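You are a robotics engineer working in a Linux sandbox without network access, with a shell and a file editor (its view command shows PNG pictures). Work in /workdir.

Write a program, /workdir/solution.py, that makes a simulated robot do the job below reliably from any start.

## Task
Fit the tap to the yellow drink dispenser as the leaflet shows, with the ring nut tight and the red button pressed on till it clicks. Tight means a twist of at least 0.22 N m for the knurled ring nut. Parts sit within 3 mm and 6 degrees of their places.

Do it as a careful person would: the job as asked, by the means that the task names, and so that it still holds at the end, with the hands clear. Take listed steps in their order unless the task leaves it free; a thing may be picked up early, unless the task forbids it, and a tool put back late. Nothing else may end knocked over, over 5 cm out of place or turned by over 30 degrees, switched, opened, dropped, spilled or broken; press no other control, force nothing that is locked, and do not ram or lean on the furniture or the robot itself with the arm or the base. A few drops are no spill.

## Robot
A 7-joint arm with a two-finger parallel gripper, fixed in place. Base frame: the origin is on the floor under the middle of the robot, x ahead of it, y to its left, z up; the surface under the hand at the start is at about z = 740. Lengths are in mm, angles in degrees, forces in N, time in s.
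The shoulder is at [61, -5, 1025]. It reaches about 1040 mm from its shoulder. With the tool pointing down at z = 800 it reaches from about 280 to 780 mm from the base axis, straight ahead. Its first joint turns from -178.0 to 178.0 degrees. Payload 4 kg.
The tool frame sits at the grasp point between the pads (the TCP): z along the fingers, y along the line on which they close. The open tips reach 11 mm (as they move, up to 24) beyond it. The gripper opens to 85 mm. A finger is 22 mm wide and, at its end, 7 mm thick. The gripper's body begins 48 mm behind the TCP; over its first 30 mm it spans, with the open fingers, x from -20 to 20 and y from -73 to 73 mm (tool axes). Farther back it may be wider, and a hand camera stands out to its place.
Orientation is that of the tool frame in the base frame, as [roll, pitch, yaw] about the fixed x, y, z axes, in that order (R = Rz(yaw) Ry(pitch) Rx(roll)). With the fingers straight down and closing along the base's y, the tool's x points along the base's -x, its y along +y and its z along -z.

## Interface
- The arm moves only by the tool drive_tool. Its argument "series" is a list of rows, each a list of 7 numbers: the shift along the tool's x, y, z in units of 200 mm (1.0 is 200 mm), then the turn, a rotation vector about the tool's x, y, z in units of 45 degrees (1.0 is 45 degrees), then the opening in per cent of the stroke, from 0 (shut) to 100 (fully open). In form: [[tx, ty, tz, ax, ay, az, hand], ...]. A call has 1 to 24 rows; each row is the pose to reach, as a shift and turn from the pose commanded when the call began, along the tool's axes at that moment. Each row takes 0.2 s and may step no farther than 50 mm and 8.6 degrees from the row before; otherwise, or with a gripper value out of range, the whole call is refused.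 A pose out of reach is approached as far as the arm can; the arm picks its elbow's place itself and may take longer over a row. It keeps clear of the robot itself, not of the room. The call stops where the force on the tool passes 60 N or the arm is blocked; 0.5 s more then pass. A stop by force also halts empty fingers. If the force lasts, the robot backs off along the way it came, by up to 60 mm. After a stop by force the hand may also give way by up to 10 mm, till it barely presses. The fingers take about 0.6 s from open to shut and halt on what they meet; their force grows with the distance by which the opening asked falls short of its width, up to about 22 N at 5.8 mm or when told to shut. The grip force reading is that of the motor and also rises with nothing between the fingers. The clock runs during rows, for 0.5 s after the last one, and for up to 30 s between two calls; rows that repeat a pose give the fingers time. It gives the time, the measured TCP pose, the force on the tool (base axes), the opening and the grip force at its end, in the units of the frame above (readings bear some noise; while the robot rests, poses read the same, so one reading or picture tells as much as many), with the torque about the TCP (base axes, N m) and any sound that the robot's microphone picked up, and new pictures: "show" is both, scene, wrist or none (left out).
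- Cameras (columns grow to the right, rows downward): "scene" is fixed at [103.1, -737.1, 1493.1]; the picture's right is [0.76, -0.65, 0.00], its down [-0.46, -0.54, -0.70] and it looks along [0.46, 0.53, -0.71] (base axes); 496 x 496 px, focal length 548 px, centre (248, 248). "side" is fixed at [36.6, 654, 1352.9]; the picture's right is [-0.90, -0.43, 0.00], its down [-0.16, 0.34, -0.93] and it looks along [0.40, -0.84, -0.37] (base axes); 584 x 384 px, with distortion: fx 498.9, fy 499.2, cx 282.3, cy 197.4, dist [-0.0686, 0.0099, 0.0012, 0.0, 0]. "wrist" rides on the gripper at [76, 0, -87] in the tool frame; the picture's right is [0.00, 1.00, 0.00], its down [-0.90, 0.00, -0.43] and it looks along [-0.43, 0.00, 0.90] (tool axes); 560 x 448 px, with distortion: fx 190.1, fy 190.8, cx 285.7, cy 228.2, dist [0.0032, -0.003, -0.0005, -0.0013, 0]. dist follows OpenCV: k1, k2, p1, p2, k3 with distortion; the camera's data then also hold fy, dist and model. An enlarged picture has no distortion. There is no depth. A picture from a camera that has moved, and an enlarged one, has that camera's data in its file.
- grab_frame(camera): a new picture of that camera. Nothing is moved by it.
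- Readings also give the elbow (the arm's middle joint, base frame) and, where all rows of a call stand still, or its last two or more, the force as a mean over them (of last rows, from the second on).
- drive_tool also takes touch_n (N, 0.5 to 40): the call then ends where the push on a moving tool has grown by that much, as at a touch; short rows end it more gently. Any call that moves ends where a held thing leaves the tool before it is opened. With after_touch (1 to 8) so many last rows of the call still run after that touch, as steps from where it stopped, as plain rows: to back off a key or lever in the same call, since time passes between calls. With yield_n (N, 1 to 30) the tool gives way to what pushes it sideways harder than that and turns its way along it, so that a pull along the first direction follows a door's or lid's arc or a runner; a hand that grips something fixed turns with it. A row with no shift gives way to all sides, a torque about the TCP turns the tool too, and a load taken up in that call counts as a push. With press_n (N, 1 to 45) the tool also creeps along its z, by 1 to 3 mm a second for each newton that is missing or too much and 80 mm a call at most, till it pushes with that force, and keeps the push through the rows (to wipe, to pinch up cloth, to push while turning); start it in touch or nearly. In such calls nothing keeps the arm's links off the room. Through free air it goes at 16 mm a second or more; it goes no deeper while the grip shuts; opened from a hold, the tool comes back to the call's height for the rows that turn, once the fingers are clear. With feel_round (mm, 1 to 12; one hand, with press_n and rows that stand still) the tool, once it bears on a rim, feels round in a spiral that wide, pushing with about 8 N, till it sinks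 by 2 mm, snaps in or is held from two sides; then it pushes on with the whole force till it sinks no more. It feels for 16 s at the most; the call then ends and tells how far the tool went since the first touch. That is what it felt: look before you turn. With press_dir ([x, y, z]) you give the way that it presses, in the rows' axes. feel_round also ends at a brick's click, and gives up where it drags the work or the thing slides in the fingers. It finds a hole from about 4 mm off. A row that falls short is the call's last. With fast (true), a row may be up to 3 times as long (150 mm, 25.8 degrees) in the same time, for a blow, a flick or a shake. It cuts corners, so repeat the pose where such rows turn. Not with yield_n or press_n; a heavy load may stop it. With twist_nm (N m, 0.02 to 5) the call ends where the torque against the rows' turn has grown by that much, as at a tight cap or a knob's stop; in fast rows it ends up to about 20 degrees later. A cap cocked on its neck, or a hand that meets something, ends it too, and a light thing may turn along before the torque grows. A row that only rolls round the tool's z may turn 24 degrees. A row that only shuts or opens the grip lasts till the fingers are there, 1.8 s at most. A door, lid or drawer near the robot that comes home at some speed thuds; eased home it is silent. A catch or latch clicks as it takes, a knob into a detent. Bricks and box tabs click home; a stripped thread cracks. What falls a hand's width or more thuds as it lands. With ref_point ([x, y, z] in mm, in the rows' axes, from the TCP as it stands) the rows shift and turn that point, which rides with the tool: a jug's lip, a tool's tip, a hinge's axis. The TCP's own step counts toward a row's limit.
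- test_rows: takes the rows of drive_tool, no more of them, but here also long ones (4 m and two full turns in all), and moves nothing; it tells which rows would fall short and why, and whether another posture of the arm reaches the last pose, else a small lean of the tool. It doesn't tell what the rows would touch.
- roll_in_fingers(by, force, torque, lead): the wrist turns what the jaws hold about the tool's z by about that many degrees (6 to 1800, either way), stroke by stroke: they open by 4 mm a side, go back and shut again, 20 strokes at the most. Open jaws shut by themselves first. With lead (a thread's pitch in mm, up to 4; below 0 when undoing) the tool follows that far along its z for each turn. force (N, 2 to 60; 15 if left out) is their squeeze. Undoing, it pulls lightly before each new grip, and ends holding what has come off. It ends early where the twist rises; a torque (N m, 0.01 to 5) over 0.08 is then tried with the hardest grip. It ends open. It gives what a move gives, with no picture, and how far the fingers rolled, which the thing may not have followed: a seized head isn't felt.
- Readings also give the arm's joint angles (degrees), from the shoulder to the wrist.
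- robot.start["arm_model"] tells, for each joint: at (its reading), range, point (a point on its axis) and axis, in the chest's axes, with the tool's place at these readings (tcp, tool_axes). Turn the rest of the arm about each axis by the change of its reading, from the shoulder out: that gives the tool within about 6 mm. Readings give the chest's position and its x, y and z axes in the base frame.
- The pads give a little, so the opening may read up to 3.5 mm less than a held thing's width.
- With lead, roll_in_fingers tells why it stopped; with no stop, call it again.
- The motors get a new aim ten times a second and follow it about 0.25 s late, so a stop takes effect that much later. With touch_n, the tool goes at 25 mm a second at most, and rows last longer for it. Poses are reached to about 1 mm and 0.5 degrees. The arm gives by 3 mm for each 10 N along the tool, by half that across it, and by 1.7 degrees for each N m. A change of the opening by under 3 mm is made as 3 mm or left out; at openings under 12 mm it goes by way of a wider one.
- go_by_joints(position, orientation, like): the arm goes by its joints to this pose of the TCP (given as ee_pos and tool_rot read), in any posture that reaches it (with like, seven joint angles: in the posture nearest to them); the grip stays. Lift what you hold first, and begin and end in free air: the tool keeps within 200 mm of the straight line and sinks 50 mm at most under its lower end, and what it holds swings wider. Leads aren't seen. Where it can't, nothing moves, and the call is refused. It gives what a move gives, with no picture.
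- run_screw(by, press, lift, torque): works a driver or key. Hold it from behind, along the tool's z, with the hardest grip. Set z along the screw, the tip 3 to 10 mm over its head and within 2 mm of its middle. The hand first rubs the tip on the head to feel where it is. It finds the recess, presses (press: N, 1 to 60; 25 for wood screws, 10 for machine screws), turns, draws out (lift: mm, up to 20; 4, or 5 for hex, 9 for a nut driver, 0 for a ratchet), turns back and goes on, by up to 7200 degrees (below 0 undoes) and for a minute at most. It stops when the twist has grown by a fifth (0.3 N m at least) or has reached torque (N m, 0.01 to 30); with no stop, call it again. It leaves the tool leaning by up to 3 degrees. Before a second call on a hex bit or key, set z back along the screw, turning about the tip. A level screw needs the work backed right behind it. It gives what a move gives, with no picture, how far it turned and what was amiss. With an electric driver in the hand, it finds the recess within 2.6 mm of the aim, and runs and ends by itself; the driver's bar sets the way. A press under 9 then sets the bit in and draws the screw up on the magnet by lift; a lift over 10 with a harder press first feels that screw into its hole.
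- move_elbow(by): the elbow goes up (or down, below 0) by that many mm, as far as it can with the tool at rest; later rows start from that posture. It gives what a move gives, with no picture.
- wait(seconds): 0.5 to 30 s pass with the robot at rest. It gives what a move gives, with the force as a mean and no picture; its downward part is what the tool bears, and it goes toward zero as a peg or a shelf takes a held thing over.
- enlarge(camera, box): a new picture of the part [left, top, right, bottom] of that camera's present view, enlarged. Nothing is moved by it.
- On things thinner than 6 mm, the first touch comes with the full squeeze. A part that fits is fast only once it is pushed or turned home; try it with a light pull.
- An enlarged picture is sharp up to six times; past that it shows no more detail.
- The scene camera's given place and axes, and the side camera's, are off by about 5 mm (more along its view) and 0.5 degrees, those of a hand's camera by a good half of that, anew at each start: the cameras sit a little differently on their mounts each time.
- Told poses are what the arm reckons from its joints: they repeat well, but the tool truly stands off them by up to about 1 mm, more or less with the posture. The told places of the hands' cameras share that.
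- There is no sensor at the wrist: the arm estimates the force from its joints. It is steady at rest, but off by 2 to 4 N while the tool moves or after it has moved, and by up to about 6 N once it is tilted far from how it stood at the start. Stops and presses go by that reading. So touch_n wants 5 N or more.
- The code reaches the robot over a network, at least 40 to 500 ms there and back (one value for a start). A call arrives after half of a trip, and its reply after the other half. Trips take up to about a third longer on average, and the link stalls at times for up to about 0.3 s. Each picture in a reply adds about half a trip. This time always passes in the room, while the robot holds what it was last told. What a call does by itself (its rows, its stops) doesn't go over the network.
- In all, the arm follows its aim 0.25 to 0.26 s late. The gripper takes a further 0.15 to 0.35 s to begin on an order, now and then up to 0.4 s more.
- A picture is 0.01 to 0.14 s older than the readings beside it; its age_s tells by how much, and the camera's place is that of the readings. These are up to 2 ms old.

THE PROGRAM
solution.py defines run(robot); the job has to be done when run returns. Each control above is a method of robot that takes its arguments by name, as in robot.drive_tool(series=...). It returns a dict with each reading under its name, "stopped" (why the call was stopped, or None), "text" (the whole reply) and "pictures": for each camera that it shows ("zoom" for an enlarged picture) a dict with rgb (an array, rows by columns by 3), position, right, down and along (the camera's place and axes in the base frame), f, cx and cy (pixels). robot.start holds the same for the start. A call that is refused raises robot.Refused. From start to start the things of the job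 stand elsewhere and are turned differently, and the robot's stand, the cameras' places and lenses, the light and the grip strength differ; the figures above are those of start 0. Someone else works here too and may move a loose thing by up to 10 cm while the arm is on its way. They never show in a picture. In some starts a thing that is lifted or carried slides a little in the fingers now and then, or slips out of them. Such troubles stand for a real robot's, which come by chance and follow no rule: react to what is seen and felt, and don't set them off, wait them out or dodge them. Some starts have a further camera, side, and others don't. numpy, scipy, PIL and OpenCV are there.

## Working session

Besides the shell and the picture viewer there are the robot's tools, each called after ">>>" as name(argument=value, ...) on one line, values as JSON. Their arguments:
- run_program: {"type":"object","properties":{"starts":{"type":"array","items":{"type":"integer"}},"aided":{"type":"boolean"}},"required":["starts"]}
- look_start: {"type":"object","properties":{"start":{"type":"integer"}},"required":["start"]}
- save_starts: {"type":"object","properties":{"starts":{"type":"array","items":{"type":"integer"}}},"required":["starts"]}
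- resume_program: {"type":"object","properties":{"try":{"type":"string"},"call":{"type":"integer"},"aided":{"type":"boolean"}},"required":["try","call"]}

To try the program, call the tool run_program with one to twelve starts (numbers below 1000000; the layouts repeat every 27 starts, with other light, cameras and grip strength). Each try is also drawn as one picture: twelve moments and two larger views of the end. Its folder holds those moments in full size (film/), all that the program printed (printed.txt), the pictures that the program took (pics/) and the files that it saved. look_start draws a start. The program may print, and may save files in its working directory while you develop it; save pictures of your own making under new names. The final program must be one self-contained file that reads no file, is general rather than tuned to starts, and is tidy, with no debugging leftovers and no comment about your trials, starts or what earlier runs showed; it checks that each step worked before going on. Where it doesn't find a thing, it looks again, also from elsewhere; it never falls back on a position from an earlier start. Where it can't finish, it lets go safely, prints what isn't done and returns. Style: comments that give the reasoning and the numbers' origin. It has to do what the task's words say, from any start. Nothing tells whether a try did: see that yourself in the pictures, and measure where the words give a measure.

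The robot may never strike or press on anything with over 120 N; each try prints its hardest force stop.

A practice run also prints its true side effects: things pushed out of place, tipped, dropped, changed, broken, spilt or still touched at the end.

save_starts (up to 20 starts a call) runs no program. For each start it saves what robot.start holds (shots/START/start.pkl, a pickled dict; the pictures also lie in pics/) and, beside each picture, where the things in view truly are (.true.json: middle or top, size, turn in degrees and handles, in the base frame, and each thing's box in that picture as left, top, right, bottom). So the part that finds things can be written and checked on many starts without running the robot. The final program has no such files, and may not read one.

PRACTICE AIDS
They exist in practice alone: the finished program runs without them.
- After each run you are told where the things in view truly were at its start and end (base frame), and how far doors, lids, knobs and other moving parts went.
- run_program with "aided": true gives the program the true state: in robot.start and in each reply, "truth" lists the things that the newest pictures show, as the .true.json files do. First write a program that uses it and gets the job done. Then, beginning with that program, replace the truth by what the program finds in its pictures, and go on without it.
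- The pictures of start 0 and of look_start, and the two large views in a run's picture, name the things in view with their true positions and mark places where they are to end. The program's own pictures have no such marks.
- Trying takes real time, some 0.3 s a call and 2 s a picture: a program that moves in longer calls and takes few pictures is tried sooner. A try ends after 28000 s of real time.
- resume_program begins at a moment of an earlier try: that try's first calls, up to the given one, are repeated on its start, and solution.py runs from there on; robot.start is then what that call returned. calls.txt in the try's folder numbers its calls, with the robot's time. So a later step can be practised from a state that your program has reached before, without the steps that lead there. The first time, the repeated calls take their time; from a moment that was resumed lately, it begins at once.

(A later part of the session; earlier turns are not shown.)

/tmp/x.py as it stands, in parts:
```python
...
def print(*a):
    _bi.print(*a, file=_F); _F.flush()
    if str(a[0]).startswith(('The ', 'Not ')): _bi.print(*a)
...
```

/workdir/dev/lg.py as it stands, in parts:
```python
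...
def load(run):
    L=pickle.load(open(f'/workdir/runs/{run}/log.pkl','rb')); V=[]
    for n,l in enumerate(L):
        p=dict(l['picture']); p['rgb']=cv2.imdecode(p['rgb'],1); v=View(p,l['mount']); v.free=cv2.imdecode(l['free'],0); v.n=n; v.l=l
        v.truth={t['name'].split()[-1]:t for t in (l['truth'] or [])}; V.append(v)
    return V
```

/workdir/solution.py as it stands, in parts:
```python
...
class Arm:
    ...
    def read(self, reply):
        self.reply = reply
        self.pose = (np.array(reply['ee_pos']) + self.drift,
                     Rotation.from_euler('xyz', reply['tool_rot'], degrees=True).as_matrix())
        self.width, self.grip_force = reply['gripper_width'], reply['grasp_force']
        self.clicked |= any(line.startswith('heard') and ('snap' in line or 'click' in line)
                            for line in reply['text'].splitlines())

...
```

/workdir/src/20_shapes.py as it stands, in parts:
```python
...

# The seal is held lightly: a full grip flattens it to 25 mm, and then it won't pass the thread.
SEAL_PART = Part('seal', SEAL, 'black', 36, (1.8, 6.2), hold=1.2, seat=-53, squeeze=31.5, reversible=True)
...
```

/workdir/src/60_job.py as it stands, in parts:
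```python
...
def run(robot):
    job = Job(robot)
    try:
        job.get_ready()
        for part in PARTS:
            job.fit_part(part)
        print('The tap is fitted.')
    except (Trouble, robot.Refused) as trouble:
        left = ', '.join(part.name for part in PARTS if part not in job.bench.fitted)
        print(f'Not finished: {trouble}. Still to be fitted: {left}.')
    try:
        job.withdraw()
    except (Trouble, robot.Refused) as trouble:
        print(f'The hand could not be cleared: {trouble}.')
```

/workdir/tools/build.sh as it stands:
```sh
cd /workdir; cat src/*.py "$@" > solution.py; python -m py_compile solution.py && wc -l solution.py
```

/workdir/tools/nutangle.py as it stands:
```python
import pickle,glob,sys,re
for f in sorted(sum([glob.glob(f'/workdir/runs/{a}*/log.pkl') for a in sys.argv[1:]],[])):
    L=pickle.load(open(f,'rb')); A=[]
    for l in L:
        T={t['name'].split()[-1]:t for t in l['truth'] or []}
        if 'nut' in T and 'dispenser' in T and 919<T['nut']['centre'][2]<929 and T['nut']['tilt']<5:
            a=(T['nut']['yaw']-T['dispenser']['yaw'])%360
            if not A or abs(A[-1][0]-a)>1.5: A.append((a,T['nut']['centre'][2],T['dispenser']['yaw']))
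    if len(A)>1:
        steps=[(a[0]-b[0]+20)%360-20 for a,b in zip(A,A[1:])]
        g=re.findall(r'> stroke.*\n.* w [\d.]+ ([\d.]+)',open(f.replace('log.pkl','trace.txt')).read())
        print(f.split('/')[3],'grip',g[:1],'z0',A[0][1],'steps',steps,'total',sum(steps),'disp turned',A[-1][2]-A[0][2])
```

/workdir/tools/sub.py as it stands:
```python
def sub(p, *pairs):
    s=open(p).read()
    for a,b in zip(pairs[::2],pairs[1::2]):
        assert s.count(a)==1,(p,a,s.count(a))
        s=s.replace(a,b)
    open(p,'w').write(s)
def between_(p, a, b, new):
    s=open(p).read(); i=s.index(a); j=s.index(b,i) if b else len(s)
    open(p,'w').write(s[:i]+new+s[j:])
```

>>> run_program(starts=[111,112,113,114,115,116,117,118], aided=true)

```text
start 111: the program ran to its end; ended at 938 s after 469 calls; force stops 0; side effects: none; picture: runs/035_start111/film.png
truly, at the start (base frame, mm): drink dispenser middle [345.0, -409.0, 840.0], turned -133.0 degrees; tap seal middle [105.0, -617.0, 752.0], turned -133.0 degrees; tap spout middle [184.0, -576.0, 758.0], turned 38.0 degrees; valve stem middle [31.0, -719.0, 760.0], turned 68.0 degrees; knurled ring nut middle [87.0, -752.0, 747.0], turned 36.0 degrees; tap button middle [214.0, -641.0, 759.0], turned -135.0 degrees
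truly, at the end (base frame, mm): drink dispenser middle [348.0, -412.0, 840.0], turned -135.0 degrees; tap seal middle [287.0, -473.0, 891.0], turned -20.0 degrees; tap spout middle [278.0, -483.0, 905.0], turned -134.0 degrees; valve stem middle [287.0, -473.0, 930.0], turned -91.0 degrees; knurled ring nut middle [288.0, -473.0, 922.0], turned 111.0 degrees; tap button middle [288.0, -473.0, 944.0], turned -76.0 degrees; dispenser leaflet middle [529.0, -723.0, 873.0], turned -148.0 degrees; tap parts board middle [145.0, -627.0, 752.0], turned -135.0 degrees
truly, parts that move: brown mailer front wall turns from 90 (shut) to 0 (open) degrees: 0 at the start, 0 to 0 on the way, 0 at the end; brown mailer right front ear turns from 90 (shut) to 0 (open) degrees: -0 at the start, -0 to -0 on the way, -0 at the end; brown mailer left front ear turns from 90 (shut) to 0 (open) degrees: -0 at the start, -0 to -0 on the way, -0 at the end
The tap is fitted.
pick DROP(z971 [287, -472, 920] t14) place! on_stub retake place! set_down pick! ok pick DROP(z973 [278, -483, 905] t0) place! on_stub | pick DROP(z974 [287, -472, 926] t0) place! on_stub on_stub drive_home | pick DROP(z1004 [287, -472, 930] t0) place! on_stub | pick DROP(z998 [323, -439, 895] t0) place! on_stub! ok
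END real 969 s, 454 calls, 103 looks

start 112: the program ran to its end; ended at 1790 s after 681 calls; force stops 0; side effects: none; picture: runs/035_start112/film.png
truly, at the start (base frame, mm): drink dispenser middle [319.0, -415.0, 840.0], turned -76.0 degrees; tap seal middle [140.0, -538.0, 752.0], turned -137.0 degrees; tap spout middle [165.0, -597.0, 758.0], turned -137.0 degrees; valve stem middle [76.0, -689.0, 760.0], turned 27.0 degrees; knurled ring nut middle [82.0, -767.0, 747.0], turned -33.0 degrees; tap button middle [224.0, -626.0, 759.0], turned -137.0 degrees
truly, at the end (base frame, mm): drink dispenser middle [324.0, -416.0, 840.0], turned -78.0 degrees; tap seal middle [341.0, -500.0, 891.0], turned -134.0 degrees; tap spout middle [344.0, -513.0, 905.0], turned -77.0 degrees; valve stem middle [341.0, -499.0, 930.0], turned 19.0 degrees; knurled ring nut middle [341.0, -499.0, 922.0], turned 102.0 degrees; tap button middle [341.0, -499.0, 944.0], turned 119.0 degrees; tap parts board middle [155.0, -609.0, 752.0], turned -136.0 degrees; dispenser leaflet middle [439.0, -754.0, 873.0], turned -147.0 degrees
The tap is fitted.
pick DROP(z979 [275, -472, 882] t23) place! on_stub! ok pick DROP(z985 [319, -418, 894] t180) place! on_stub! ok pick DROP(z861 [83, -766, 747] t0) place! ok pick place! pick place! DROP(z1020 [37, -691, 747] t85) set_down pick place! set_down pick place! set_down ok pick DROP(z988 [341, -499, 945] t0) place! on_stub on_stub drive_home |
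END real 1697 s, 666 calls, 184 looks

start 113: the program ran to its end; ended at 1318 s after 536 calls; force stops 0; side effects: none; picture: runs/035_start113/film.png
truly, at the start (base frame, mm): drink dispenser middle [322.0, -486.0, 840.0], turned -89.0 degrees; tap seal middle [107.0, -590.0, 752.0], turned -136.0 degrees; tap spout middle [133.0, -648.0, 758.0], turned -136.0 degrees; valve stem middle [74.0, -766.0, 760.0], turned 31.0 degrees; knurled ring nut middle [3.0, -709.0, 747.0], turned -90.0 degrees; tap button middle [191.0, -678.0, 759.0], turned -136.0 degrees
truly, at the end (base frame, mm): drink dispenser middle [324.0, -488.0, 840.0], turned -92.0 degrees; tap seal middle [321.0, -574.0, 891.0], turned 126.0 degrees; tap spout middle [321.0, -587.0, 905.0], turned -92.0 degrees; valve stem middle [321.0, -573.0, 930.0], turned 65.0 degrees; knurled ring nut middle [321.0, -573.0, 922.0], turned 31.0 degrees; tap button middle [321.0, -574.0, 945.0], turned 56.0 degrees; dispenser leaflet middle [486.0, -754.0, 873.0], turned -133.0 degrees; tap parts board middle [122.0, -660.0, 752.0], turned -136.0 degrees
The tap is fitted.
pick DROP(z864 [106, -589, 752] t0) place! ok pick DROP(z978 [319, -492, 894] t180) place! on_stub! ok pick DROP(z861 [11, -733, 747] t0) place! ok pick DROP(z1007 [342, -546, 904] t0) place! on_stub! ok pick DROP(z999 [282, -598, 895] t0) place! on_stub! ok
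END real 1277 s, 521 calls, 128 looks

start 114: the program ran to its end; ended at 1087 s after 522 calls; force stops 0; side effects: none; picture: runs/035_start114/film.png
truly, at the start (base frame, mm): drink dispenser middle [526.0, -170.0, 840.0], turned -128.0 degrees; tap seal middle [394.0, -384.0, 752.0], turned -88.0 degrees; tap spout middle [455.0, -403.0, 758.0], turned -88.0 degrees; valve stem middle [419.0, -548.0, 760.0], turned -129.0 degrees; knurled ring nut middle [489.0, -552.0, 747.0], turned 100.0 degrees; tap button middle [514.0, -415.0, 759.0], turned 77.0 degrees; dispenser leaflet middle [818.0, -219.0, 873.0], turned -86.0 degrees; tap parts board middle [458.0, -419.0, 752.0], turned -88.0 degrees
truly, at the end (base frame, mm): drink dispenser middle [444.0, -159.0, 840.0], turned -133.0 degrees; tap seal middle [387.0, -222.0, 891.0], turned -86.0 degrees; tap spout middle [376.0, -232.0, 905.0], turned -133.0 degrees; valve stem middle [386.0, -222.0, 930.0], turned 79.0 degrees; knurled ring nut middle [386.0, -221.0, 922.0], turned -87.0 degrees; tap button middle [386.0, -221.0, 944.0], turned -74.0 degrees; tap parts board middle [458.0, -419.0, 752.0], turned -88.0 degrees
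The tap is fitted.
pick DROP(z864 [392, -383, 752] t0) place! ok pick DROP(z980 [421, -185, 894] t0) place! on_stub! ok pick DROP(z971 [386, -222, 926] t0) place! on_stub on_stub drive_home | pick DROP(z1000 [386, -222, 930] t0) place! on_stub | pick DROP(z996 [694, -322, 754] t90) place! pick place! set_down pick place! set_down ok
END real 1253 s, 507 calls, 118 looks

start 115: the program ran to its end; ended at 1256 s after 539 calls; force stops 0; side effects: none; picture: runs/035_start115/film.png
truly, at the start (base frame, mm): drink dispenser middle [258.0, -404.0, 840.0], turned -105.0 degrees; tap seal middle [21.0, -516.0, 752.0], turned -136.0 degrees; tap spout middle [47.0, -575.0, 758.0], turned -136.0 degrees; valve stem middle [-11.0, -695.0, 760.0], turned 13.0 degrees; knurled ring nut middle [-14.0, -623.0, 755.0], turned 144.0 degrees; tap button middle [105.0, -605.0, 759.0], turned -136.0 degrees; tap parts board middle [37.0, -588.0, 752.0], turned -136.0 degrees
truly, at the end (base frame, mm): drink dispenser middle [258.0, -406.0, 840.0], turned -106.0 degrees; tap seal middle [235.0, -488.0, 891.0], turned -55.0 degrees; tap spout middle [231.0, -501.0, 905.0], turned -106.0 degrees; valve stem middle [236.0, -488.0, 930.0], turned -86.0 degrees; knurled ring nut middle [235.0, -488.0, 922.0], turned 56.0 degrees; tap button middle [235.0, -488.0, 944.0], turned 111.0 degrees; dispenser leaflet middle [338.0, -739.0, 873.0], turned -144.0 degrees; tap parts board middle [37.0, -588.0, 752.0], turned -136.0 degrees
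The tap is fitted.
pick DROP(z973 [244, -458, 890] t6) place! on_stub! ok pick DROP(z985 [253, -421, 894] t0) place! on_stub! ok pick DROP(z976 [254, -445, 902] t90) place! on_stub! pick place! set_down pick! ok pick DROP(z891 [-11, -694, 760] t0) place! ok pick DROP(z989 [235, -488, 945] t0) place! on_stub on_stub drive_home |
END real 1308 s, 524 calls, 130 looks

start 116: the program ran to its end; ended at 1230 s after 568 calls; force stops 0; side effects: none; picture: runs/035_start116/film.png
truly, at the start (base frame, mm): drink dispenser middle [334.0, -447.0, 840.0], turned 146.0 degrees; tap seal middle [134.0, -555.0, 752.0], turned -139.0 degrees; tap spout middle [157.0, -615.0, 758.0], turned -139.0 degrees; valve stem middle [5.0, -676.0, 760.0], turned -32.0 degrees; knurled ring nut middle [44.0, -724.0, 747.0], turned 147.0 degrees; tap button middle [214.0, -647.0, 759.0], turned -139.0 degrees; tap parts board middle [146.0, -627.0, 752.0], turned -139.0 degrees
truly, at the end (base frame, mm): drink dispenser middle [333.0, -449.0, 840.0], turned 145.0 degrees; tap seal middle [262.0, -401.0, 891.0], turned 178.0 degrees; tap spout middle [251.0, -392.0, 905.0], turned 146.0 degrees; valve stem middle [263.0, -401.0, 930.0], turned -64.0 degrees; knurled ring nut middle [262.0, -401.0, 922.0], turned -178.0 degrees; tap button middle [262.0, -401.0, 944.0], turned -91.0 degrees; dispenser leaflet middle [562.0, -663.0, 873.0], turned -142.0 degrees; tap parts board middle [146.0, -627.0, 752.0], turned -139.0 degrees
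truly, parts that move: brown mailer front wall turns from 90 (shut) to 0 (open) degrees: 0 at the start, 0 to 0 on the way, 0 at the end; brown mailer right front ear turns from 90 (shut) to 0 (open) degrees: -0 at the start, -0 to -0 on the way, -0 at the end; brown mailer right inner wall turns from 90 (shut) to 0 (open) degrees: 0 at the start, 0 to 0 on the way, 0 at the end; brown mailer right outer wall turns from 90 (shut) to 0 (open) degrees: -0 at the start, -0 to -0 on the way, -0 at the end; brown mailer left front ear turns from 90 (shut) to 0 (open) degrees: -0 at the start, -0 to -0 on the way, -0 at the end; brown mailer left outer wall turns from 90 (shut) to 0 (open) degrees: -0 at the start, -0 to -0 on the way, -0 at the end; brown mailer left inner wall turns from 90 (shut) to 0 (open) degrees: 0 at the start, 0 to 0 on the way, 0 at the end
The tap is fitted.
pick DROP(z864 [134, -554, 752] t0) place! ok pick DROP(z974 [251, -392, 905] t0) place! on_stub | pick! pick DROP(z981 [63, -728, 747] t180) place! pick place on_stub retake place! set_down pick place! set_down ok pick DROP(z1000 [263, -401, 930] t0) place! on_stub | pick DROP(z998 [312, -439, 895] t0) place! on_stub! pick place! on_stub! ok
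END real 1302 s, 553 calls, 133 looks

start 117: the program ran to its end; ended at 942 s after 481 calls; force stops 0; side effects: none; picture: runs/035_start117/film.png
truly, at the start (base frame, mm): drink dispenser middle [458.0, -67.0, 840.0], turned -47.0 degrees; tap seal middle [385.0, -296.0, 752.0], turned -95.0 degrees; tap spout middle [443.0, -323.0, 758.0], turned -95.0 degrees; valve stem middle [499.0, -471.0, 760.0], turned -106.0 degrees; knurled ring nut middle [393.0, -464.0, 747.0], turned 60.0 degrees; tap button middle [509.0, -357.0, 759.0], turned 126.0 degrees
truly, at the end (base frame, mm): drink dispenser middle [460.0, -66.0, 840.0], turned -49.0 degrees; tap seal middle [516.0, -130.0, 891.0], turned 160.0 degrees; tap spout middle [525.0, -141.0, 905.0], turned -48.0 degrees; valve stem middle [516.0, -131.0, 930.0], turned 161.0 degrees; knurled ring nut middle [516.0, -131.0, 922.0], turned -51.0 degrees; tap button middle [516.0, -131.0, 944.0], turned -157.0 degrees; dispenser leaflet middle [772.0, -145.0, 873.0], turned -92.0 degrees; tap parts board middle [443.0, -338.0, 752.0], turned -95.0 degrees
truly, parts that move: brown mailer right outer wall turns from 90 (shut) to 0 (open) degrees: -0 at the start, -0 to -0 on the way, -0 at the end; brown mailer right front ear turns from 90 (shut) to 0 (open) degrees: -0 at the start, -0 to -0 on the way, -0 at the end; brown mailer right inner wall turns from 90 (shut) to 0 (open) degrees: 0 at the start, 0 to 0 on the way, 0 at the end; brown mailer front wall turns from 90 (shut) to 0 (open) degrees: 0 at the start, 0 to 0 on the way, 0 at the end; brown mailer left front ear turns from 90 (shut) to 0 (open) degrees: -0 at the start, -0 to -0 on the way, -0 at the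 end; brown mailer left outer wall turns from 90 (shut) to 0 (open) degrees: -0 at the start, -0 to -0 on the way, -0 at the end
The tap is fitted.
pick DROP(z970 [517, -128, 891] t0) place! on_stub | pick DROP(z969 [526, -139, 905] t0) place! on_stub | pick DROP(z901 [392, -470, 747] t0) place! ok pick DROP(z1006 [498, -105, 904] t0) place! on_stub! ok pick DROP(z991 [493, -101, 898] t90) place! on_stub! pick place! set_down ok
END real 887 s, 466 calls, 112 looks

start 118: the program ran to its end; ended at 983 s after 491 calls; force stops 0; side effects: none; picture: runs/035_start118/film.png
truly, at the start (base frame, mm): drink dispenser middle [265.0, -489.0, 840.0], turned -48.0 degrees; tap seal middle [93.0, -520.0, 752.0], turned -135.0 degrees; tap spout middle [120.0, -578.0, 758.0], turned -135.0 degrees; valve stem middle [38.0, -692.0, 760.0], turned -136.0 degrees; knurled ring nut middle [3.0, -659.0, 747.0], turned -46.0 degrees; tap button middle [165.0, -622.0, 759.0], turned 172.0 degrees; tap parts board middle [110.0, -590.0, 752.0], turned -135.0 degrees; dispenser leaflet middle [563.0, -605.0, 873.0], turned -144.0 degrees
truly, at the end (base frame, mm): drink dispenser middle [274.0, -483.0, 840.0], turned -56.0 degrees; tap seal middle [322.0, -554.0, 891.0], turned 17.0 degrees; tap spout middle [329.0, -565.0, 905.0], turned -60.0 degrees; valve stem middle [322.0, -554.0, 930.0], turned -100.0 degrees; knurled ring nut middle [322.0, -553.0, 922.0], turned 9.0 degrees; tap button middle [322.0, -553.0, 944.0], turned 71.0 degrees; tap parts board middle [110.0, -590.0, 752.0], turned -135.0 degrees; dispenser leaflet middle [563.0, -605.0, 873.0], turned -144.0 degrees
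truly, parts that move: brown mailer front wall turns from 90 (shut) to 0 (open) degrees: 0 at the start, 0 to 0 on the way, 0 at the end
The tap is fitted.
pick DROP(z980 [103, -523, 752] t0) place! ok pick DROP(z970 [331, -563, 905] t0) place! on_stub | pick DROP(z978 [279, -505, 891] t0) place! on_stub! ok pick DROP(z1014 [274, -518, 904] t0) place! on_stub! ok pick DROP(z992 [290, -502, 895] t0) place! on_stub! ok
END real 1121 s, 476 calls, 115 looks
```

```bash
cd /workdir; python tools/nutangle.py 035 | cut -c1-150; python - <<'EOF'
import pickle
L=pickle.load(open('runs/035_start118/log.pkl','rb'))
prev=None
for i,l in enumerate(L):
    T={t['name'].split()[-1]:t for t in l['truth'] or []}
    if 'spout' in T and 'dispenser' in T and T['spout']['centre'][2]>900:
        cur=(T['spout']['yaw'],T['dispenser']['yaw'])
        if cur!=prev: print(i,l['part'],cur,T['spout']['centre'],T['dispenser']['centre'])
        prev=cur
EOF
n=$(grep -n "> stroke" runs/035_start118/trace.txt | tail -1 | cut -d: -f1); sed -n "$n,$((n+36))p" runs/035_start118/trace.txt | cut -c1-170
```

```text
035_start111 grip ['43.2'] z0 926.0 steps [297.0, 294.0, 292.0, 211.0] total 1094.0 disp turned -2.0
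035_start112 grip ['31.1'] z0 926.0 steps [290.0, 291.0, 294.0, 218.0] total 1093.0 disp turned -2.0
035_start113 grip ['37.3'] z0 926.0 steps [293.0, 297.0, 290.0, 213.0] total 1093.0 disp turned -3.0
035_start114 grip ['36.7'] z0 926.0 steps [300.0, 292.0, 288.0, 215.0] total 1095.0 disp turned -2.0
035_start115 grip ['22.8'] z0 926.0 steps [301.0, 293.0, 291.0, 208.0] total 1093.0 disp turned -1.0
035_start116 grip ['37.9'] z0 926.0 steps [292.0, 292.0, 290.0, 220.0] total 1094.0 disp turned -1.0
035_start117 grip ['35.0'] z0 926.0 steps [292.0, 293.0, 292.0, 217.0] total 1094.0 disp turned -2.0
035_start118 grip ['33.0'] z0 926.0 steps [290.0, 293.0, 292.0, 220.0] total 1095.0 disp turned -8.0
39 spout (-48.0, -48.0) [291.0, -517.0, 962.0] [265.0, -489.0, 840.0]
42 spout (-52.0, -48.0) [331.0, -563.0, 905.0] [265.0, -489.0, 840.0]
69 ring nut (-60.0, -56.0) [329.0, -565.0, 905.0] [274.0, -483.0, 840.0]
  > stroke ring nut #293
      #294 drive 2 627.6 [321.6, -552.6, 944.3] [179.8, 0.1, 80.5] F [-1.8, 2.7, 12.2] Tz -0.05 w 35.7 33.0 j7 137.2
      #295 drive 2 628.6 [321.6, -552.7, 944.2] [179.9, -0.1, 76.5] F [-0.6, 3.2, 12.0] Tz 0.03 w 35.7 33.2 j7 133.6
      #296 drive 3 629.8 [321.5, -552.7, 944.2] [179.7, -0.1, 60.6] F [-2.3, 3.8, 13.0] Tz -0.09 w 35.7 32.8 j7 118.7
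      #297 drive 3 631.0 [321.5, -552.7, 944.1] [179.9, -0.1, 44.5] F [-0.9, 4.0, 14.8] Tz -0.16 w 35.7 32.4 j7 104.0
      #298 drive 3 632.2 [321.4, -552.6, 944.0] [179.9, -0.3, 28.4] F [-1.2, 3.8, 12.7] Tz -0.14 w 35.7 32.7 j7 89.5
      #299 drive 3 633.4 [321.3, -552.5, 943.9] [179.9, -0.2, 12.6] F [-1.6, 3.4, 12.4] Tz -0.06 w 35.7 32.7 j7 75.1
      #300 drive 3 634.6 [321.4, -552.4, 943.8] [-180.0, 0.1, -3.6] F [-0.4, 4.0, 11.2] Tz -0.07 w 35.7 32.9 j7 60.2
      #301 drive 3 635.8 [321.4, -552.3, 943.7] [179.9, 0.0, -19.5] F [-1.9, 2.1, 10.9] Tz 0.12 w 35.7 32.5 j7 45.9
      #302 drive 3 637.0 [321.4, -552.3, 943.4] [180.0, -0.2, -35.6] F [-3.3, 1.4, 10.9] Tz -0.04 w 35.7 32.7 j7 31.3
      #303 drive 3 638.2 [321.5, -552.3, 943.3] [-180.0, -0.1, -51.3] F [-2.0, 1.9, 9.9] Tz -0.05 w 35.7 33.3 j7 17.0
      #304 drive 2 639.2 [321.5, -552.3, 943.3] [-179.9, 0.0, -59.7] F [-0.3, 3.1, 11.0] Tz -0.09 w 35.7 33.0 j7 9.5
      #305 drive 2 640.2 [321.6, -552.3, 943.3] [-179.8, 0.0, -67.5] F [-2.4, 3.3, 11.4] Tz -0.02 w 35.7 33.4 j7 2.4
      #306 drive 2 641.2 [321.6, -552.3, 943.2] [-179.8, 0.1, -75.5] F [-2.5, 2.2, 11.3] Tz -0.04 w 35.7 33.4 j7 -4.8
      #307 drive 2 642.3 [321.6, -552.2, 943.2] [-179.8, -0.1, -83.5] F [-1.7, 1.5, 11.0] Tz -0.05 w 35.7 32.7 j7 -12.0
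      #308 drive 2 643.3 [321.7, -552.2, 943.1] [-179.8, -0.1, -91.4] F [-2.4, 2.9, 10.6] Tz -0.07 w 35.7 32.6 j7 -19.2
      #309 drive 2 644.3 [321.7, -552.2, 943.1] [-179.8, -0.1, -99.4] F [-1.3, 4.0, 9.6] Tz -0.08 w 35.7 32.5 j7 -26.5
      #310 drive 2 645.3 [321.8, -552.3, 943.0] [-179.8, -0.1, -107.4] F [-0.5, 2.0, 12.0] Tz -0.11 w 35.7 33.5 j7 -33.8
      #311 drive 2 646.3 [321.8, -552.3, 943.0] [-179.8, 0.0, -115.2] F [-1.5, 1.0, 10.9] Tz -0.01 w 35.7 32.6 j7 -40.9
      #312 drive 2 647.3 [321.8, -552.4, 943.0] [-179.9, 0.3, -123.3] F [-0.1, 3.3, 11.4] Tz -0.01 w 35.7 32.9 j7 -48.2
      #313 drive 2 648.3 [321.5, -553.0, 942.6] [180.0, 0.1, -131.3] F [-1.5, 3.1, 10.2] Tz 0.08 w 35.1 32.5 j7 -55.6
      #314 drive 2 649.3 [321.3, -553.1, 942.5] [-180.0, 0.2, -139.0] F [-0.8, 2.1, 8.4] Tz 0.24 w 34.8 32.4 j7 -62.6
      #315 drive 2 650.4 [321.2, -553.5, 942.6] [-179.9, 0.1, -143.0] F [-2.5, 3.4, 10.2] Tz 0.11 w 34.8 32.9 j7 -66.2
      #316 drive 2 651.4 [321.4, -553.4, 942.5] [-179.8, 0.1, -146.9] F [-2.1, 2.5, 11.0] Tz 0.39 w 34.8 33.4 j7 -69.7
      #317 drive 2 652.4 [321.3, -553.6, 942.3] [-179.8, -0.3, -151.0] F [-2.2, 2.3, 9.3] Tz 0.18 w 34.8 33.2 j7 -73.6
      #318 drive 2 653.4 [321.2, -554.0, 942.2] [-179.9, -0.2, -154.8] F [-2.0, 2.2, 11.0] Tz 0.41 w 35.1 32.8 j7 -77.1
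      #319 drive 2 654.4 [321.2, -554.2, 942.1] [179.9, -0.1, -158.9] F [-2.0, 2.6, 10.4] Tz 0.29 w 35.1 32.9 j7 -80.9
      #320 drive 2 655.4 [321.4, -553.7, 942.1] [179.9, -0.1, -159.0] F [-0.5, 1.2, 4.3] Tz 0.03 w 35.1 32.7 j7 -80.9
      #321 drive 2 656.8 [322.2, -552.3, 942.3] [179.8, -0.1, -158.9] F [-1.2, 1.7, 2.2] Tz -0.07 w 48.1 0.1 j7 -81.0
  < stroke True
  < tighten True
  > on_stub ring nut #321
      #322 drive 5 658.5 [322.0, -552.9, 995.1] [179.8, -0.1, -158.9] F [0.4, -0.1, 1.5] Tz -0.05 w 48.1 0.2 j7 -82.5
      #323 drive 2 660.0 [322.0, -552.8, 995.0] [179.8, -0.1, -158.9] F [0.4, -0.1, 1.5] Tz -0.04 w 69.9 0.0 j7 -82.5
      #325 drive 3 661.5 [387.2, -527.9, 994.0] [179.8, -0.2, -158.9] F [-0.2, -0.7, 2.0] Tz -0.07 w 69.9 0.0 j7 -89.6
  > measure_stub  #326
    fit 70 stub 0.76 [ 321.6  -554.06  939.77] tilt 0.0 yaw -48.5
```

```bash
cd /workdir; python - <<'EOF'
exec(open('tools/sub.py').read())
sub('src/20_shapes.py',
"# The seal is held lightly: a full grip",
"# The seats follow from the stack: the stub's shoulder, 8 mm of seal, 20 of spout. The stem's head rests on the\n# stub's top, and the 18 mm deep button on that head.\n# The seal is held lightly: a full grip")
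sub('src/60_job.py',
'''    except (Trouble, robot.Refused) as trouble:
        left''','''    except Exception as trouble:  # whatever went wrong, the hand still has to let go safely
        left''')
EOF
sh tools/build.sh; awk 'length>120' solution.py; tail -32 solution.py; grep -n "open(\|truth\|pickle" solution.py
```

```text
1538 solution.py
                elif self.holds():
                    self.set_down()
            if home:
                bench.fitted[part] = part.seat
                return
            if drives == 3:
                break
        raise Trouble(f'the {part.name} will not go on')

    def withdraw(self):
        """Leave nothing in the fingers, and take the hand clear."""
        try:
            if self.holds():
                self.set_down()
        finally:
            self.rise(self.bench.safe + 40)


def run(robot):
    job = Job(robot)
    try:
        job.get_ready()
        for part in PARTS:
            job.fit_part(part)
        print('The tap is fitted.')
    except Exception as trouble:  # whatever went wrong, the hand still has to let go safely
        left = ', '.join(part.name for part in PARTS if part not in job.bench.fitted)
        print(f'Not finished: {trouble}. Still to be fitted: {left}.')
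    try:
        job.withdraw()
    except (Trouble, robot.Refused) as trouble:
        print(f'The hand could not be cleared: {trouble}.')
```

>>> run_program(starts=[119,120,121,122])

```text
start 119: the program ran to its end; ended at 652 s after 354 calls; force stops 0; side effects: none; picture: runs/036_start119/film.png
truly, at the start (base frame, mm): drink dispenser middle [432.0, -95.0, 840.0], turned -80.0 degrees; tap seal middle [400.0, -352.0, 752.0], turned -91.0 degrees; tap spout middle [460.0, -375.0, 758.0], turned -91.0 degrees; valve stem middle [448.0, -434.0, 768.0], turned 157.0 degrees; knurled ring nut middle [440.0, -512.0, 747.0], turned -114.0 degrees; tap button middle [513.0, -368.0, 759.0], turned -139.0 degrees; dispenser leaflet middle [745.0, -113.0, 873.0], turned -72.0 degrees
truly, at the end (base frame, mm): drink dispenser middle [435.0, -94.0, 840.0], turned -82.0 degrees; tap seal middle [446.0, -178.0, 891.0], turned 137.0 degrees; tap spout middle [449.0, -192.0, 905.0], turned -83.0 degrees; valve stem middle [446.0, -178.0, 930.0], turned 25.0 degrees; knurled ring nut middle [446.0, -178.0, 922.0], turned 110.0 degrees; tap button middle [446.0, -178.0, 944.0], turned 88.0 degrees; dispenser leaflet middle [745.0, -113.0, 873.0], turned -72.0 degrees; tap parts board middle [461.0, -391.0, 752.0], turned -92.0 degrees
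The tap is fitted.

start 120: the program ran to its end; ended at 619 s after 352 calls; force stops 0; side effects: none; picture: runs/036_start120/film.png
truly, at the start (base frame, mm): drink dispenser middle [371.0, -460.0, 840.0], turned 122.0 degrees; tap seal middle [213.0, -540.0, 752.0], turned 106.0 degrees; tap spout middle [164.0, -603.0, 758.0], turned 88.0 degrees; valve stem middle [230.0, -694.0, 768.0], turned -135.0 degrees; knurled ring nut middle [148.0, -732.0, 747.0], turned 174.0 degrees; tap button middle [285.0, -641.0, 759.0], turned -135.0 degrees
truly, at the end (base frame, mm): drink dispenser middle [458.0, -490.0, 840.0], turned 122.0 degrees; tap seal middle [413.0, -417.0, 891.0], turned -162.0 degrees; tap spout middle [406.0, -406.0, 905.0], turned 121.0 degrees; valve stem middle [413.0, -417.0, 930.0], turned -43.0 degrees; knurled ring nut middle [413.0, -417.0, 922.0], turned -143.0 degrees; tap button middle [413.0, -417.0, 944.0], turned -54.0 degrees; dispenser leaflet middle [610.0, -698.0, 873.0], turned -129.0 degrees; tap parts board middle [216.0, -626.0, 752.0], turned -135.0 degrees
truly, parts that move: brown mailer front wall turns from 90 (shut) to 0 (open) degrees: 0 at the start, 0 to 0 on the way, 0 at the end; brown mailer right front ear turns from 90 (shut) to 0 (open) degrees: -0 at the start, -0 to -0 on the way, -0 at the end; brown mailer left front ear turns from 90 (shut) to 0 (open) degrees: -0 at the start, -0 to -0 on the way, -0 at the end
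The tap is fitted.

start 121: the program ran to its end; ended at 2460 s after 497 calls; force stops 0; side effects: none; picture: runs/036_start121/film.png
truly, at the start (base frame, mm): drink dispenser middle [328.0, -333.0, 840.0], turned -156.0 degrees; tap seal middle [95.0, -444.0, 752.0], turned -136.0 degrees; tap spout middle [121.0, -502.0, 758.0], turned -136.0 degrees; valve stem middle [62.0, -665.0, 760.0], turned -135.0 degrees; knurled ring nut middle [18.0, -625.0, 747.0], turned 124.0 degrees; tap button middle [180.0, -532.0, 759.0], turned -136.0 degrees; tap parts board middle [111.0, -515.0, 752.0], turned -136.0 degrees
truly, at the end (base frame, mm): drink dispenser middle [328.0, -333.0, 840.0], turned -156.0 degrees; tap seal middle [250.0, -368.0, 891.0], turned 58.0 degrees; tap spout middle [205.0, -459.0, 750.0], turned -102.0 degrees; valve stem middle [62.0, -665.0, 760.0], turned -135.0 degrees; knurled ring nut middle [18.0, -625.0, 747.0], turned 124.0 degrees; tap button middle [180.0, -532.0, 759.0], turned -136.0 degrees; tap parts board middle [111.0, -515.0, 752.0], turned -136.0 degrees; dispenser leaflet middle [471.0, -653.0, 873.0], turned -126.0 degrees
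Not finished: the spout will not go on. Still to be fitted: spout, ring nut, valve stem, button.

start 122: the program ran to its end; ended at 672 s after 371 calls; force stops 0; side effects: none; picture: runs/036_start122/film.png
truly, at the start (base frame, mm): drink dispenser middle [437.0, -488.0, 840.0], turned -118.0 degrees; tap seal middle [199.0, -555.0, 752.0], turned -135.0 degrees; tap spout middle [146.0, -606.0, 758.0], turned 149.0 degrees; valve stem middle [100.0, -704.0, 760.0], turned 7.0 degrees; knurled ring nut middle [160.0, -786.0, 747.0], turned -68.0 degrees; tap button middle [270.0, -662.0, 759.0], turned -59.0 degrees
truly, at the end (base frame, mm): drink dispenser middle [439.0, -490.0, 840.0], turned -119.0 degrees; tap seal middle [397.0, -565.0, 891.0], turned -85.0 degrees; tap spout middle [391.0, -576.0, 905.0], turned -119.0 degrees; valve stem middle [397.0, -565.0, 930.0], turned -112.0 degrees; knurled ring nut middle [397.0, -564.0, 922.0], turned 10.0 degrees; tap button middle [397.0, -564.0, 945.0], turned -19.0 degrees; dispenser leaflet middle [511.0, -815.0, 873.0], turned -124.0 degrees; tap parts board middle [215.0, -626.0, 752.0], turned -135.0 degrees
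The tap is fitted.
```

View /workdir/runs/036_start121/film.png

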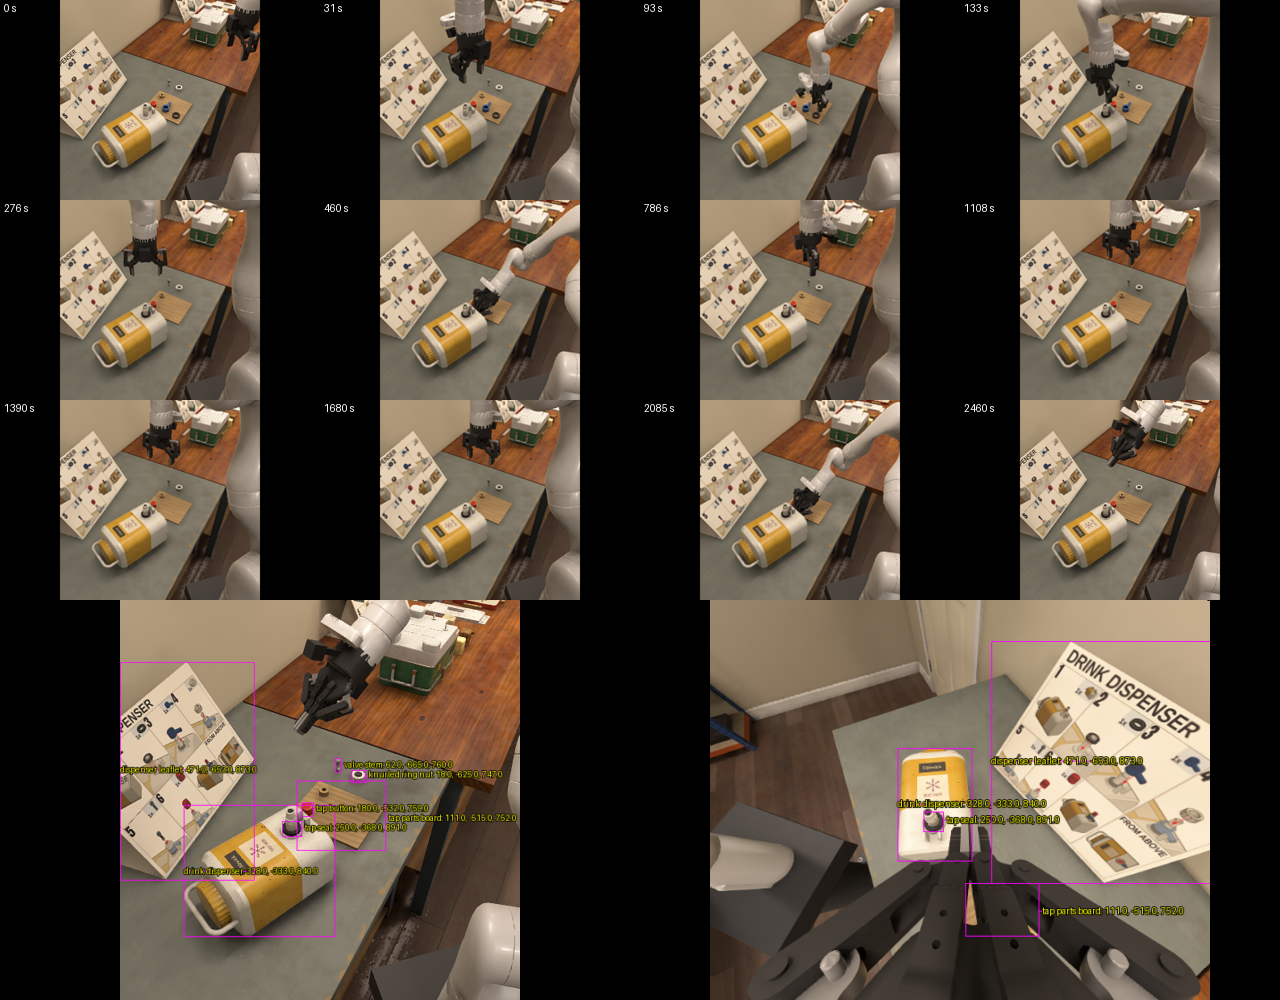

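```bash
cd /workdir; ls runs/036_start121 runs/036_start121/pics | head -30; wc -l runs/036_start121/calls.txt; sed -n 70,150p runs/036_start121/calls.txt | cut -c1-200
```

```text
runs/036_start121:
calls.txt
film
film.png
pics
printed.txt
solution.py

runs/036_start121/pics:
000_scene.json
000_scene.png
000_side.json
000_side.png
000_wrist.json
000_wrist.png
001_scene.json
001_scene.png
005_zoom.json
005_zoom.png
007_zoom.json
007_zoom.png
008_zoom.json
008_zoom.png
011_zoom.json
011_zoom.png
018_zoom.json
018_zoom.png
021_zoom.json
021_zoom.png
023_zoom.json
497 runs/036_start121/calls.txt
70 136.5 s drive_tool
71 136.7 s enlarge
72 143.7 s drive_tool
73 144.0 s enlarge
74 147.7 s drive_tool
75 147.9 s enlarge
76 153.9 s drive_tool
77 161.0 s drive_tool
78 163.6 s drive_tool
79 163.8 s enlarge
80 165.7 s enlarge
81 168.8 s drive_tool
82 169.9 s drive_tool
83 171.1 s drive_tool
84 172.2 s drive_tool
85 174.4 s drive_tool
86 176.1 s drive_tool
87 177.7 s drive_tool
88 178.8 s drive_tool
89 179.1 s enlarge
90 182.3 s drive_tool
91 183.5 s drive_tool
92 185.0 s drive_tool
93 187.0 s drive_tool
94 187.2 s enlarge
95 188.7 s drive_tool
96 189.0 s enlarge
97 197.5 s drive_tool
98 198.6 s drive_tool
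99 198.9 s enlarge
100 200.4 s drive_tool
101 200.6 s enlarge
102 207.4 s drive_tool
103 207.6 s enlarge
104 240.9 s drive_tool
105 241.2 s enlarge
106 276.1 s drive_tool
107 278.0 s drive_tool
108 278.2 s enlarge
109 301.6 s drive_tool
110 301.9 s enlarge
111 304.6 s drive_tool
112 304.9 s enlarge
113 307.6 s drive_tool
114 307.8 s enlarge
115 340.5 s drive_tool
116 340.8 s enlarge
117 348.8 s drive_tool
118 350.1 s drive_tool
119 357.1 s drive_tool
120 359.3 s drive_tool
121 364.1 s drive_tool
122 365.2 s drive_tool
123 370.0 s drive_tool
124 372.4 s drive_tool
125 372.6 s enlarge
126 397.4 s drive_tool
127 397.7 s enlarge
128 400.4 s drive_tool
129 400.6 s enlarge
130 403.3 s drive_tool
131 403.6 s enlarge
132 436.3 s drive_tool
133 436.5 s enlarge
134 444.6 s drive_tool
135 445.9 s drive_tool
136 452.9 s drive_tool
137 455.1 s drive_tool
138 459.9 s drive_tool
139 461.0 s drive_tool
140 465.8 s drive_tool
141 468.1 s drive_tool
142 468.4 s enlarge
143 494.3 s drive_tool
144 494.5 s enlarge
145 497.2 s drive_tool
146 497.5 s enlarge
147 500.2 s drive_tool
148 500.4 s enlarge
149 533.1 s drive_tool
150 533.4 s enlarge
```

```bash
cd /workdir; sh tools/build.sh dev/debug.py; cat dev/dragtest.py; python - <<'EOF'
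from PIL import Image
import glob
fs=['103','105','108','110','112','114','116','125']
ims=[Image.open(f'runs/036_start121/pics/{f}_zoom.png').convert('RGB').resize((420,336)) for f in fs]
W=Image.new('RGB',(1680,672))
for i,im in enumerate(ims): W.paste(im,((i%4)*420,(i//4)*336))
W.save('pics/s121.png')
EOF
```

```text
1662 solution.py

_cg = Job.choose_grasp; _once = set()
def _cg2(self, pose, *a, **k):
    if self.part not in _once and self.part is not STEM_PART:
        _once.add(self.part); return None
    return _cg(self, pose, *a, **k)
Job.choose_grasp = _cg2Traceback (most recent call last):
  File "<stdin>", line 4, in <module>
    fp = builtins.open(filename, "rb")
FileNotFoundError: [Errno 2] No such file or directory: 'runs/036_start121/pics/103_zoom.png'
```

View /workdir/pics/s121.png

```text
The path /workdir/pics/s121.png does not exist. Please provide a valid path.
```

```bash
cd /workdir; ls runs/036_start121/pics | grep png | tr '\n' ' '
```

```text
000_scene.png 000_side.png 000_wrist.png 001_scene.png 005_zoom.png 007_zoom.png 008_zoom.png 011_zoom.png 018_zoom.png 021_zoom.png 023_zoom.png 026_zoom.png 028_zoom.png 031_zoom.png 032_zoom.png 035_zoom.png 038_zoom.png 040_zoom.png 043_zoom.png 045_zoom.png 048_zoom.png 054_zoom.png 055_zoom.png 066_zoom.png 070_zoom.png 071_zoom.png 077_zoom.png 088_zoom.png 090_zoom.png 093_zoom.png 095_zoom.png 101_zoom.png 102_zoom.png 112_zoom.png 118_zoom.png 120_zoom.png 124_zoom.png 126_zoom.png 128_zoom.png 131_zoom.png 135_zoom.png 138_zoom.png 140_zoom.png 142_zoom.png 145_zoom.png 155_zoom.png 158_zoom.png 160_zoom.png 162_zoom.png 165_zoom.png 175_zoom.png 178_zoom.png 180_zoom.png 182_zoom.png 185_zoom.png 195_zoom.png 197_zoom.png 199_zoom.png 202_zoom.png 205_zoom.png 214_zoom.png 217_zoom.png 219_zoom.png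 221_zoom.png 224_zoom.png 233_zoom.png 236_zoom.png 238_zoom.png 240_zoom.png 242_zoom.png 252_zoom.png 255_zoom.png 257_zoom.png 259_zoom.png 261_zoom.png 271_zoom.png 274_zoom.png 276_zoom.png 278_zoom.png 280_zoom.png 290_zoom.png 292_zoom.png 294_zoom.png 296_zoom.png 299_zoom.png 308_zoom.png 310_zoom.png 312_zoom.png 315_zoom.png 317_zoom.png 327_zoom.png 329_zoom.png 331_zoom.png 333_zoom.png 336_zoom.png 345_zoom.png 347_zoom.png 349_zoom.png 351_zoom.png 354_zoom.png 363_zoom.png 365_zoom.png 367_zoom.png 369_zoom.png 372_zoom.png 381_zoom.png 383_zoom.png 385_zoom.png 387_zoom.png 390_zoom.png 399_zoom.png 401_zoom.png 403_zoom.png 405_zoom.png 408_zoom.png 417_zoom.png 419_zoom.png 421_zoom.png 423_zoom.png 426_zoom.png 435_zoom.png 437_zoom.png 439_zoom.png 441_zoom.png 444_zoom.png 453_zoom.png 455_zoom.png 457_zoom.png 459_zoom.png 461_zoom.png 471_zoom.png 473_zoom.png 475_zoom.png 477_zoom.png 479_zoom.png 489_zoom.png 491_zoom.png 493_zoom.png 495_zoom.png 497_zoom.png 506_zoom.png 509_zoom.png 511_zoom.png 513_zoom.png 515_zoom.png 524_zoom.png 526_zoom.png 528_zoom.png 530_zoom.png 533_zoom.png 542_zoom.png 544_zoom.png 546_zoom.png 548_zoom.png 550_zoom.png 
```

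>>> run_program(starts=[121], aided=true)

```text
start 121: the program ran to its end; ended at 799 s after 412 calls; force stops 0; side effects: none; picture: runs/037_start121/film.png
truly, at the start (base frame, mm): drink dispenser middle [328.0, -333.0, 840.0], turned -156.0 degrees; tap seal middle [95.0, -444.0, 752.0], turned -136.0 degrees; tap spout middle [121.0, -502.0, 758.0], turned -136.0 degrees; valve stem middle [62.0, -665.0, 760.0], turned -135.0 degrees; knurled ring nut middle [18.0, -625.0, 747.0], turned 124.0 degrees; tap button middle [180.0, -532.0, 759.0], turned -136.0 degrees; tap parts board middle [111.0, -515.0, 752.0], turned -136.0 degrees
truly, at the end (base frame, mm): drink dispenser middle [366.0, -405.0, 840.0], turned -156.0 degrees; tap seal middle [288.0, -440.0, 891.0], turned -24.0 degrees; tap spout middle [275.0, -445.0, 905.0], turned -156.0 degrees; valve stem middle [287.0, -440.0, 930.0], turned 69.0 degrees; knurled ring nut middle [288.0, -440.0, 922.0], turned 149.0 degrees; tap button middle [288.0, -440.0, 944.0], turned -145.0 degrees; dispenser leaflet middle [471.0, -653.0, 873.0], turned -126.0 degrees; tap parts board middle [111.0, -515.0, 752.0], turned -136.0 degrees
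The tap is fitted.
pick place! on_stub! ok ok ok ok ok
END real 399 s, 412 calls, 96 looks
```

```bash
cd /workdir; python - <<'EOF'
from PIL import Image
fs=['112','118','120','126','131','135','138','140','142','145','155','550']
ims=[Image.open(f'runs/036_start121/pics/{f}_zoom.png').convert('RGB').resize((420,336)) for f in fs]
W=Image.new('RGB',(1680,1008))
for i,im in enumerate(ims): W.paste(im,((i%4)*420,(i//4)*336))
W.save('pics/s121.png')
EOF
ls dev
```

```text
base0.py
base1.py
calset.pkl
debug.py
dragtest.py
e1.py
e10.py
e11.py
e12.py
e2.py
e3.py
e4.py
e5.py
e6.py
e7.py
e8.py
e9.py
edgetest.py
fliptest.py
lg.py
m1.py
m2.py
m3.py
m4.py
m5.py
meas.py
stemset.pkl
stemset.py
t1.py
t10.py
t11.py
t12.py
t13.py
t14.py
t15.py
t16.py
t17.py
t18.py
t19.py
t2.py
t20.py
t20b.py
t20c.py
t21.py
t22.py
t23.py
t24.py
t25.py
t26.py
t27.py
t28.py
t29.py
t3.py
t4.py
t5.py
t6.py
t7.py
t8.py
t9.py
truth.py
```

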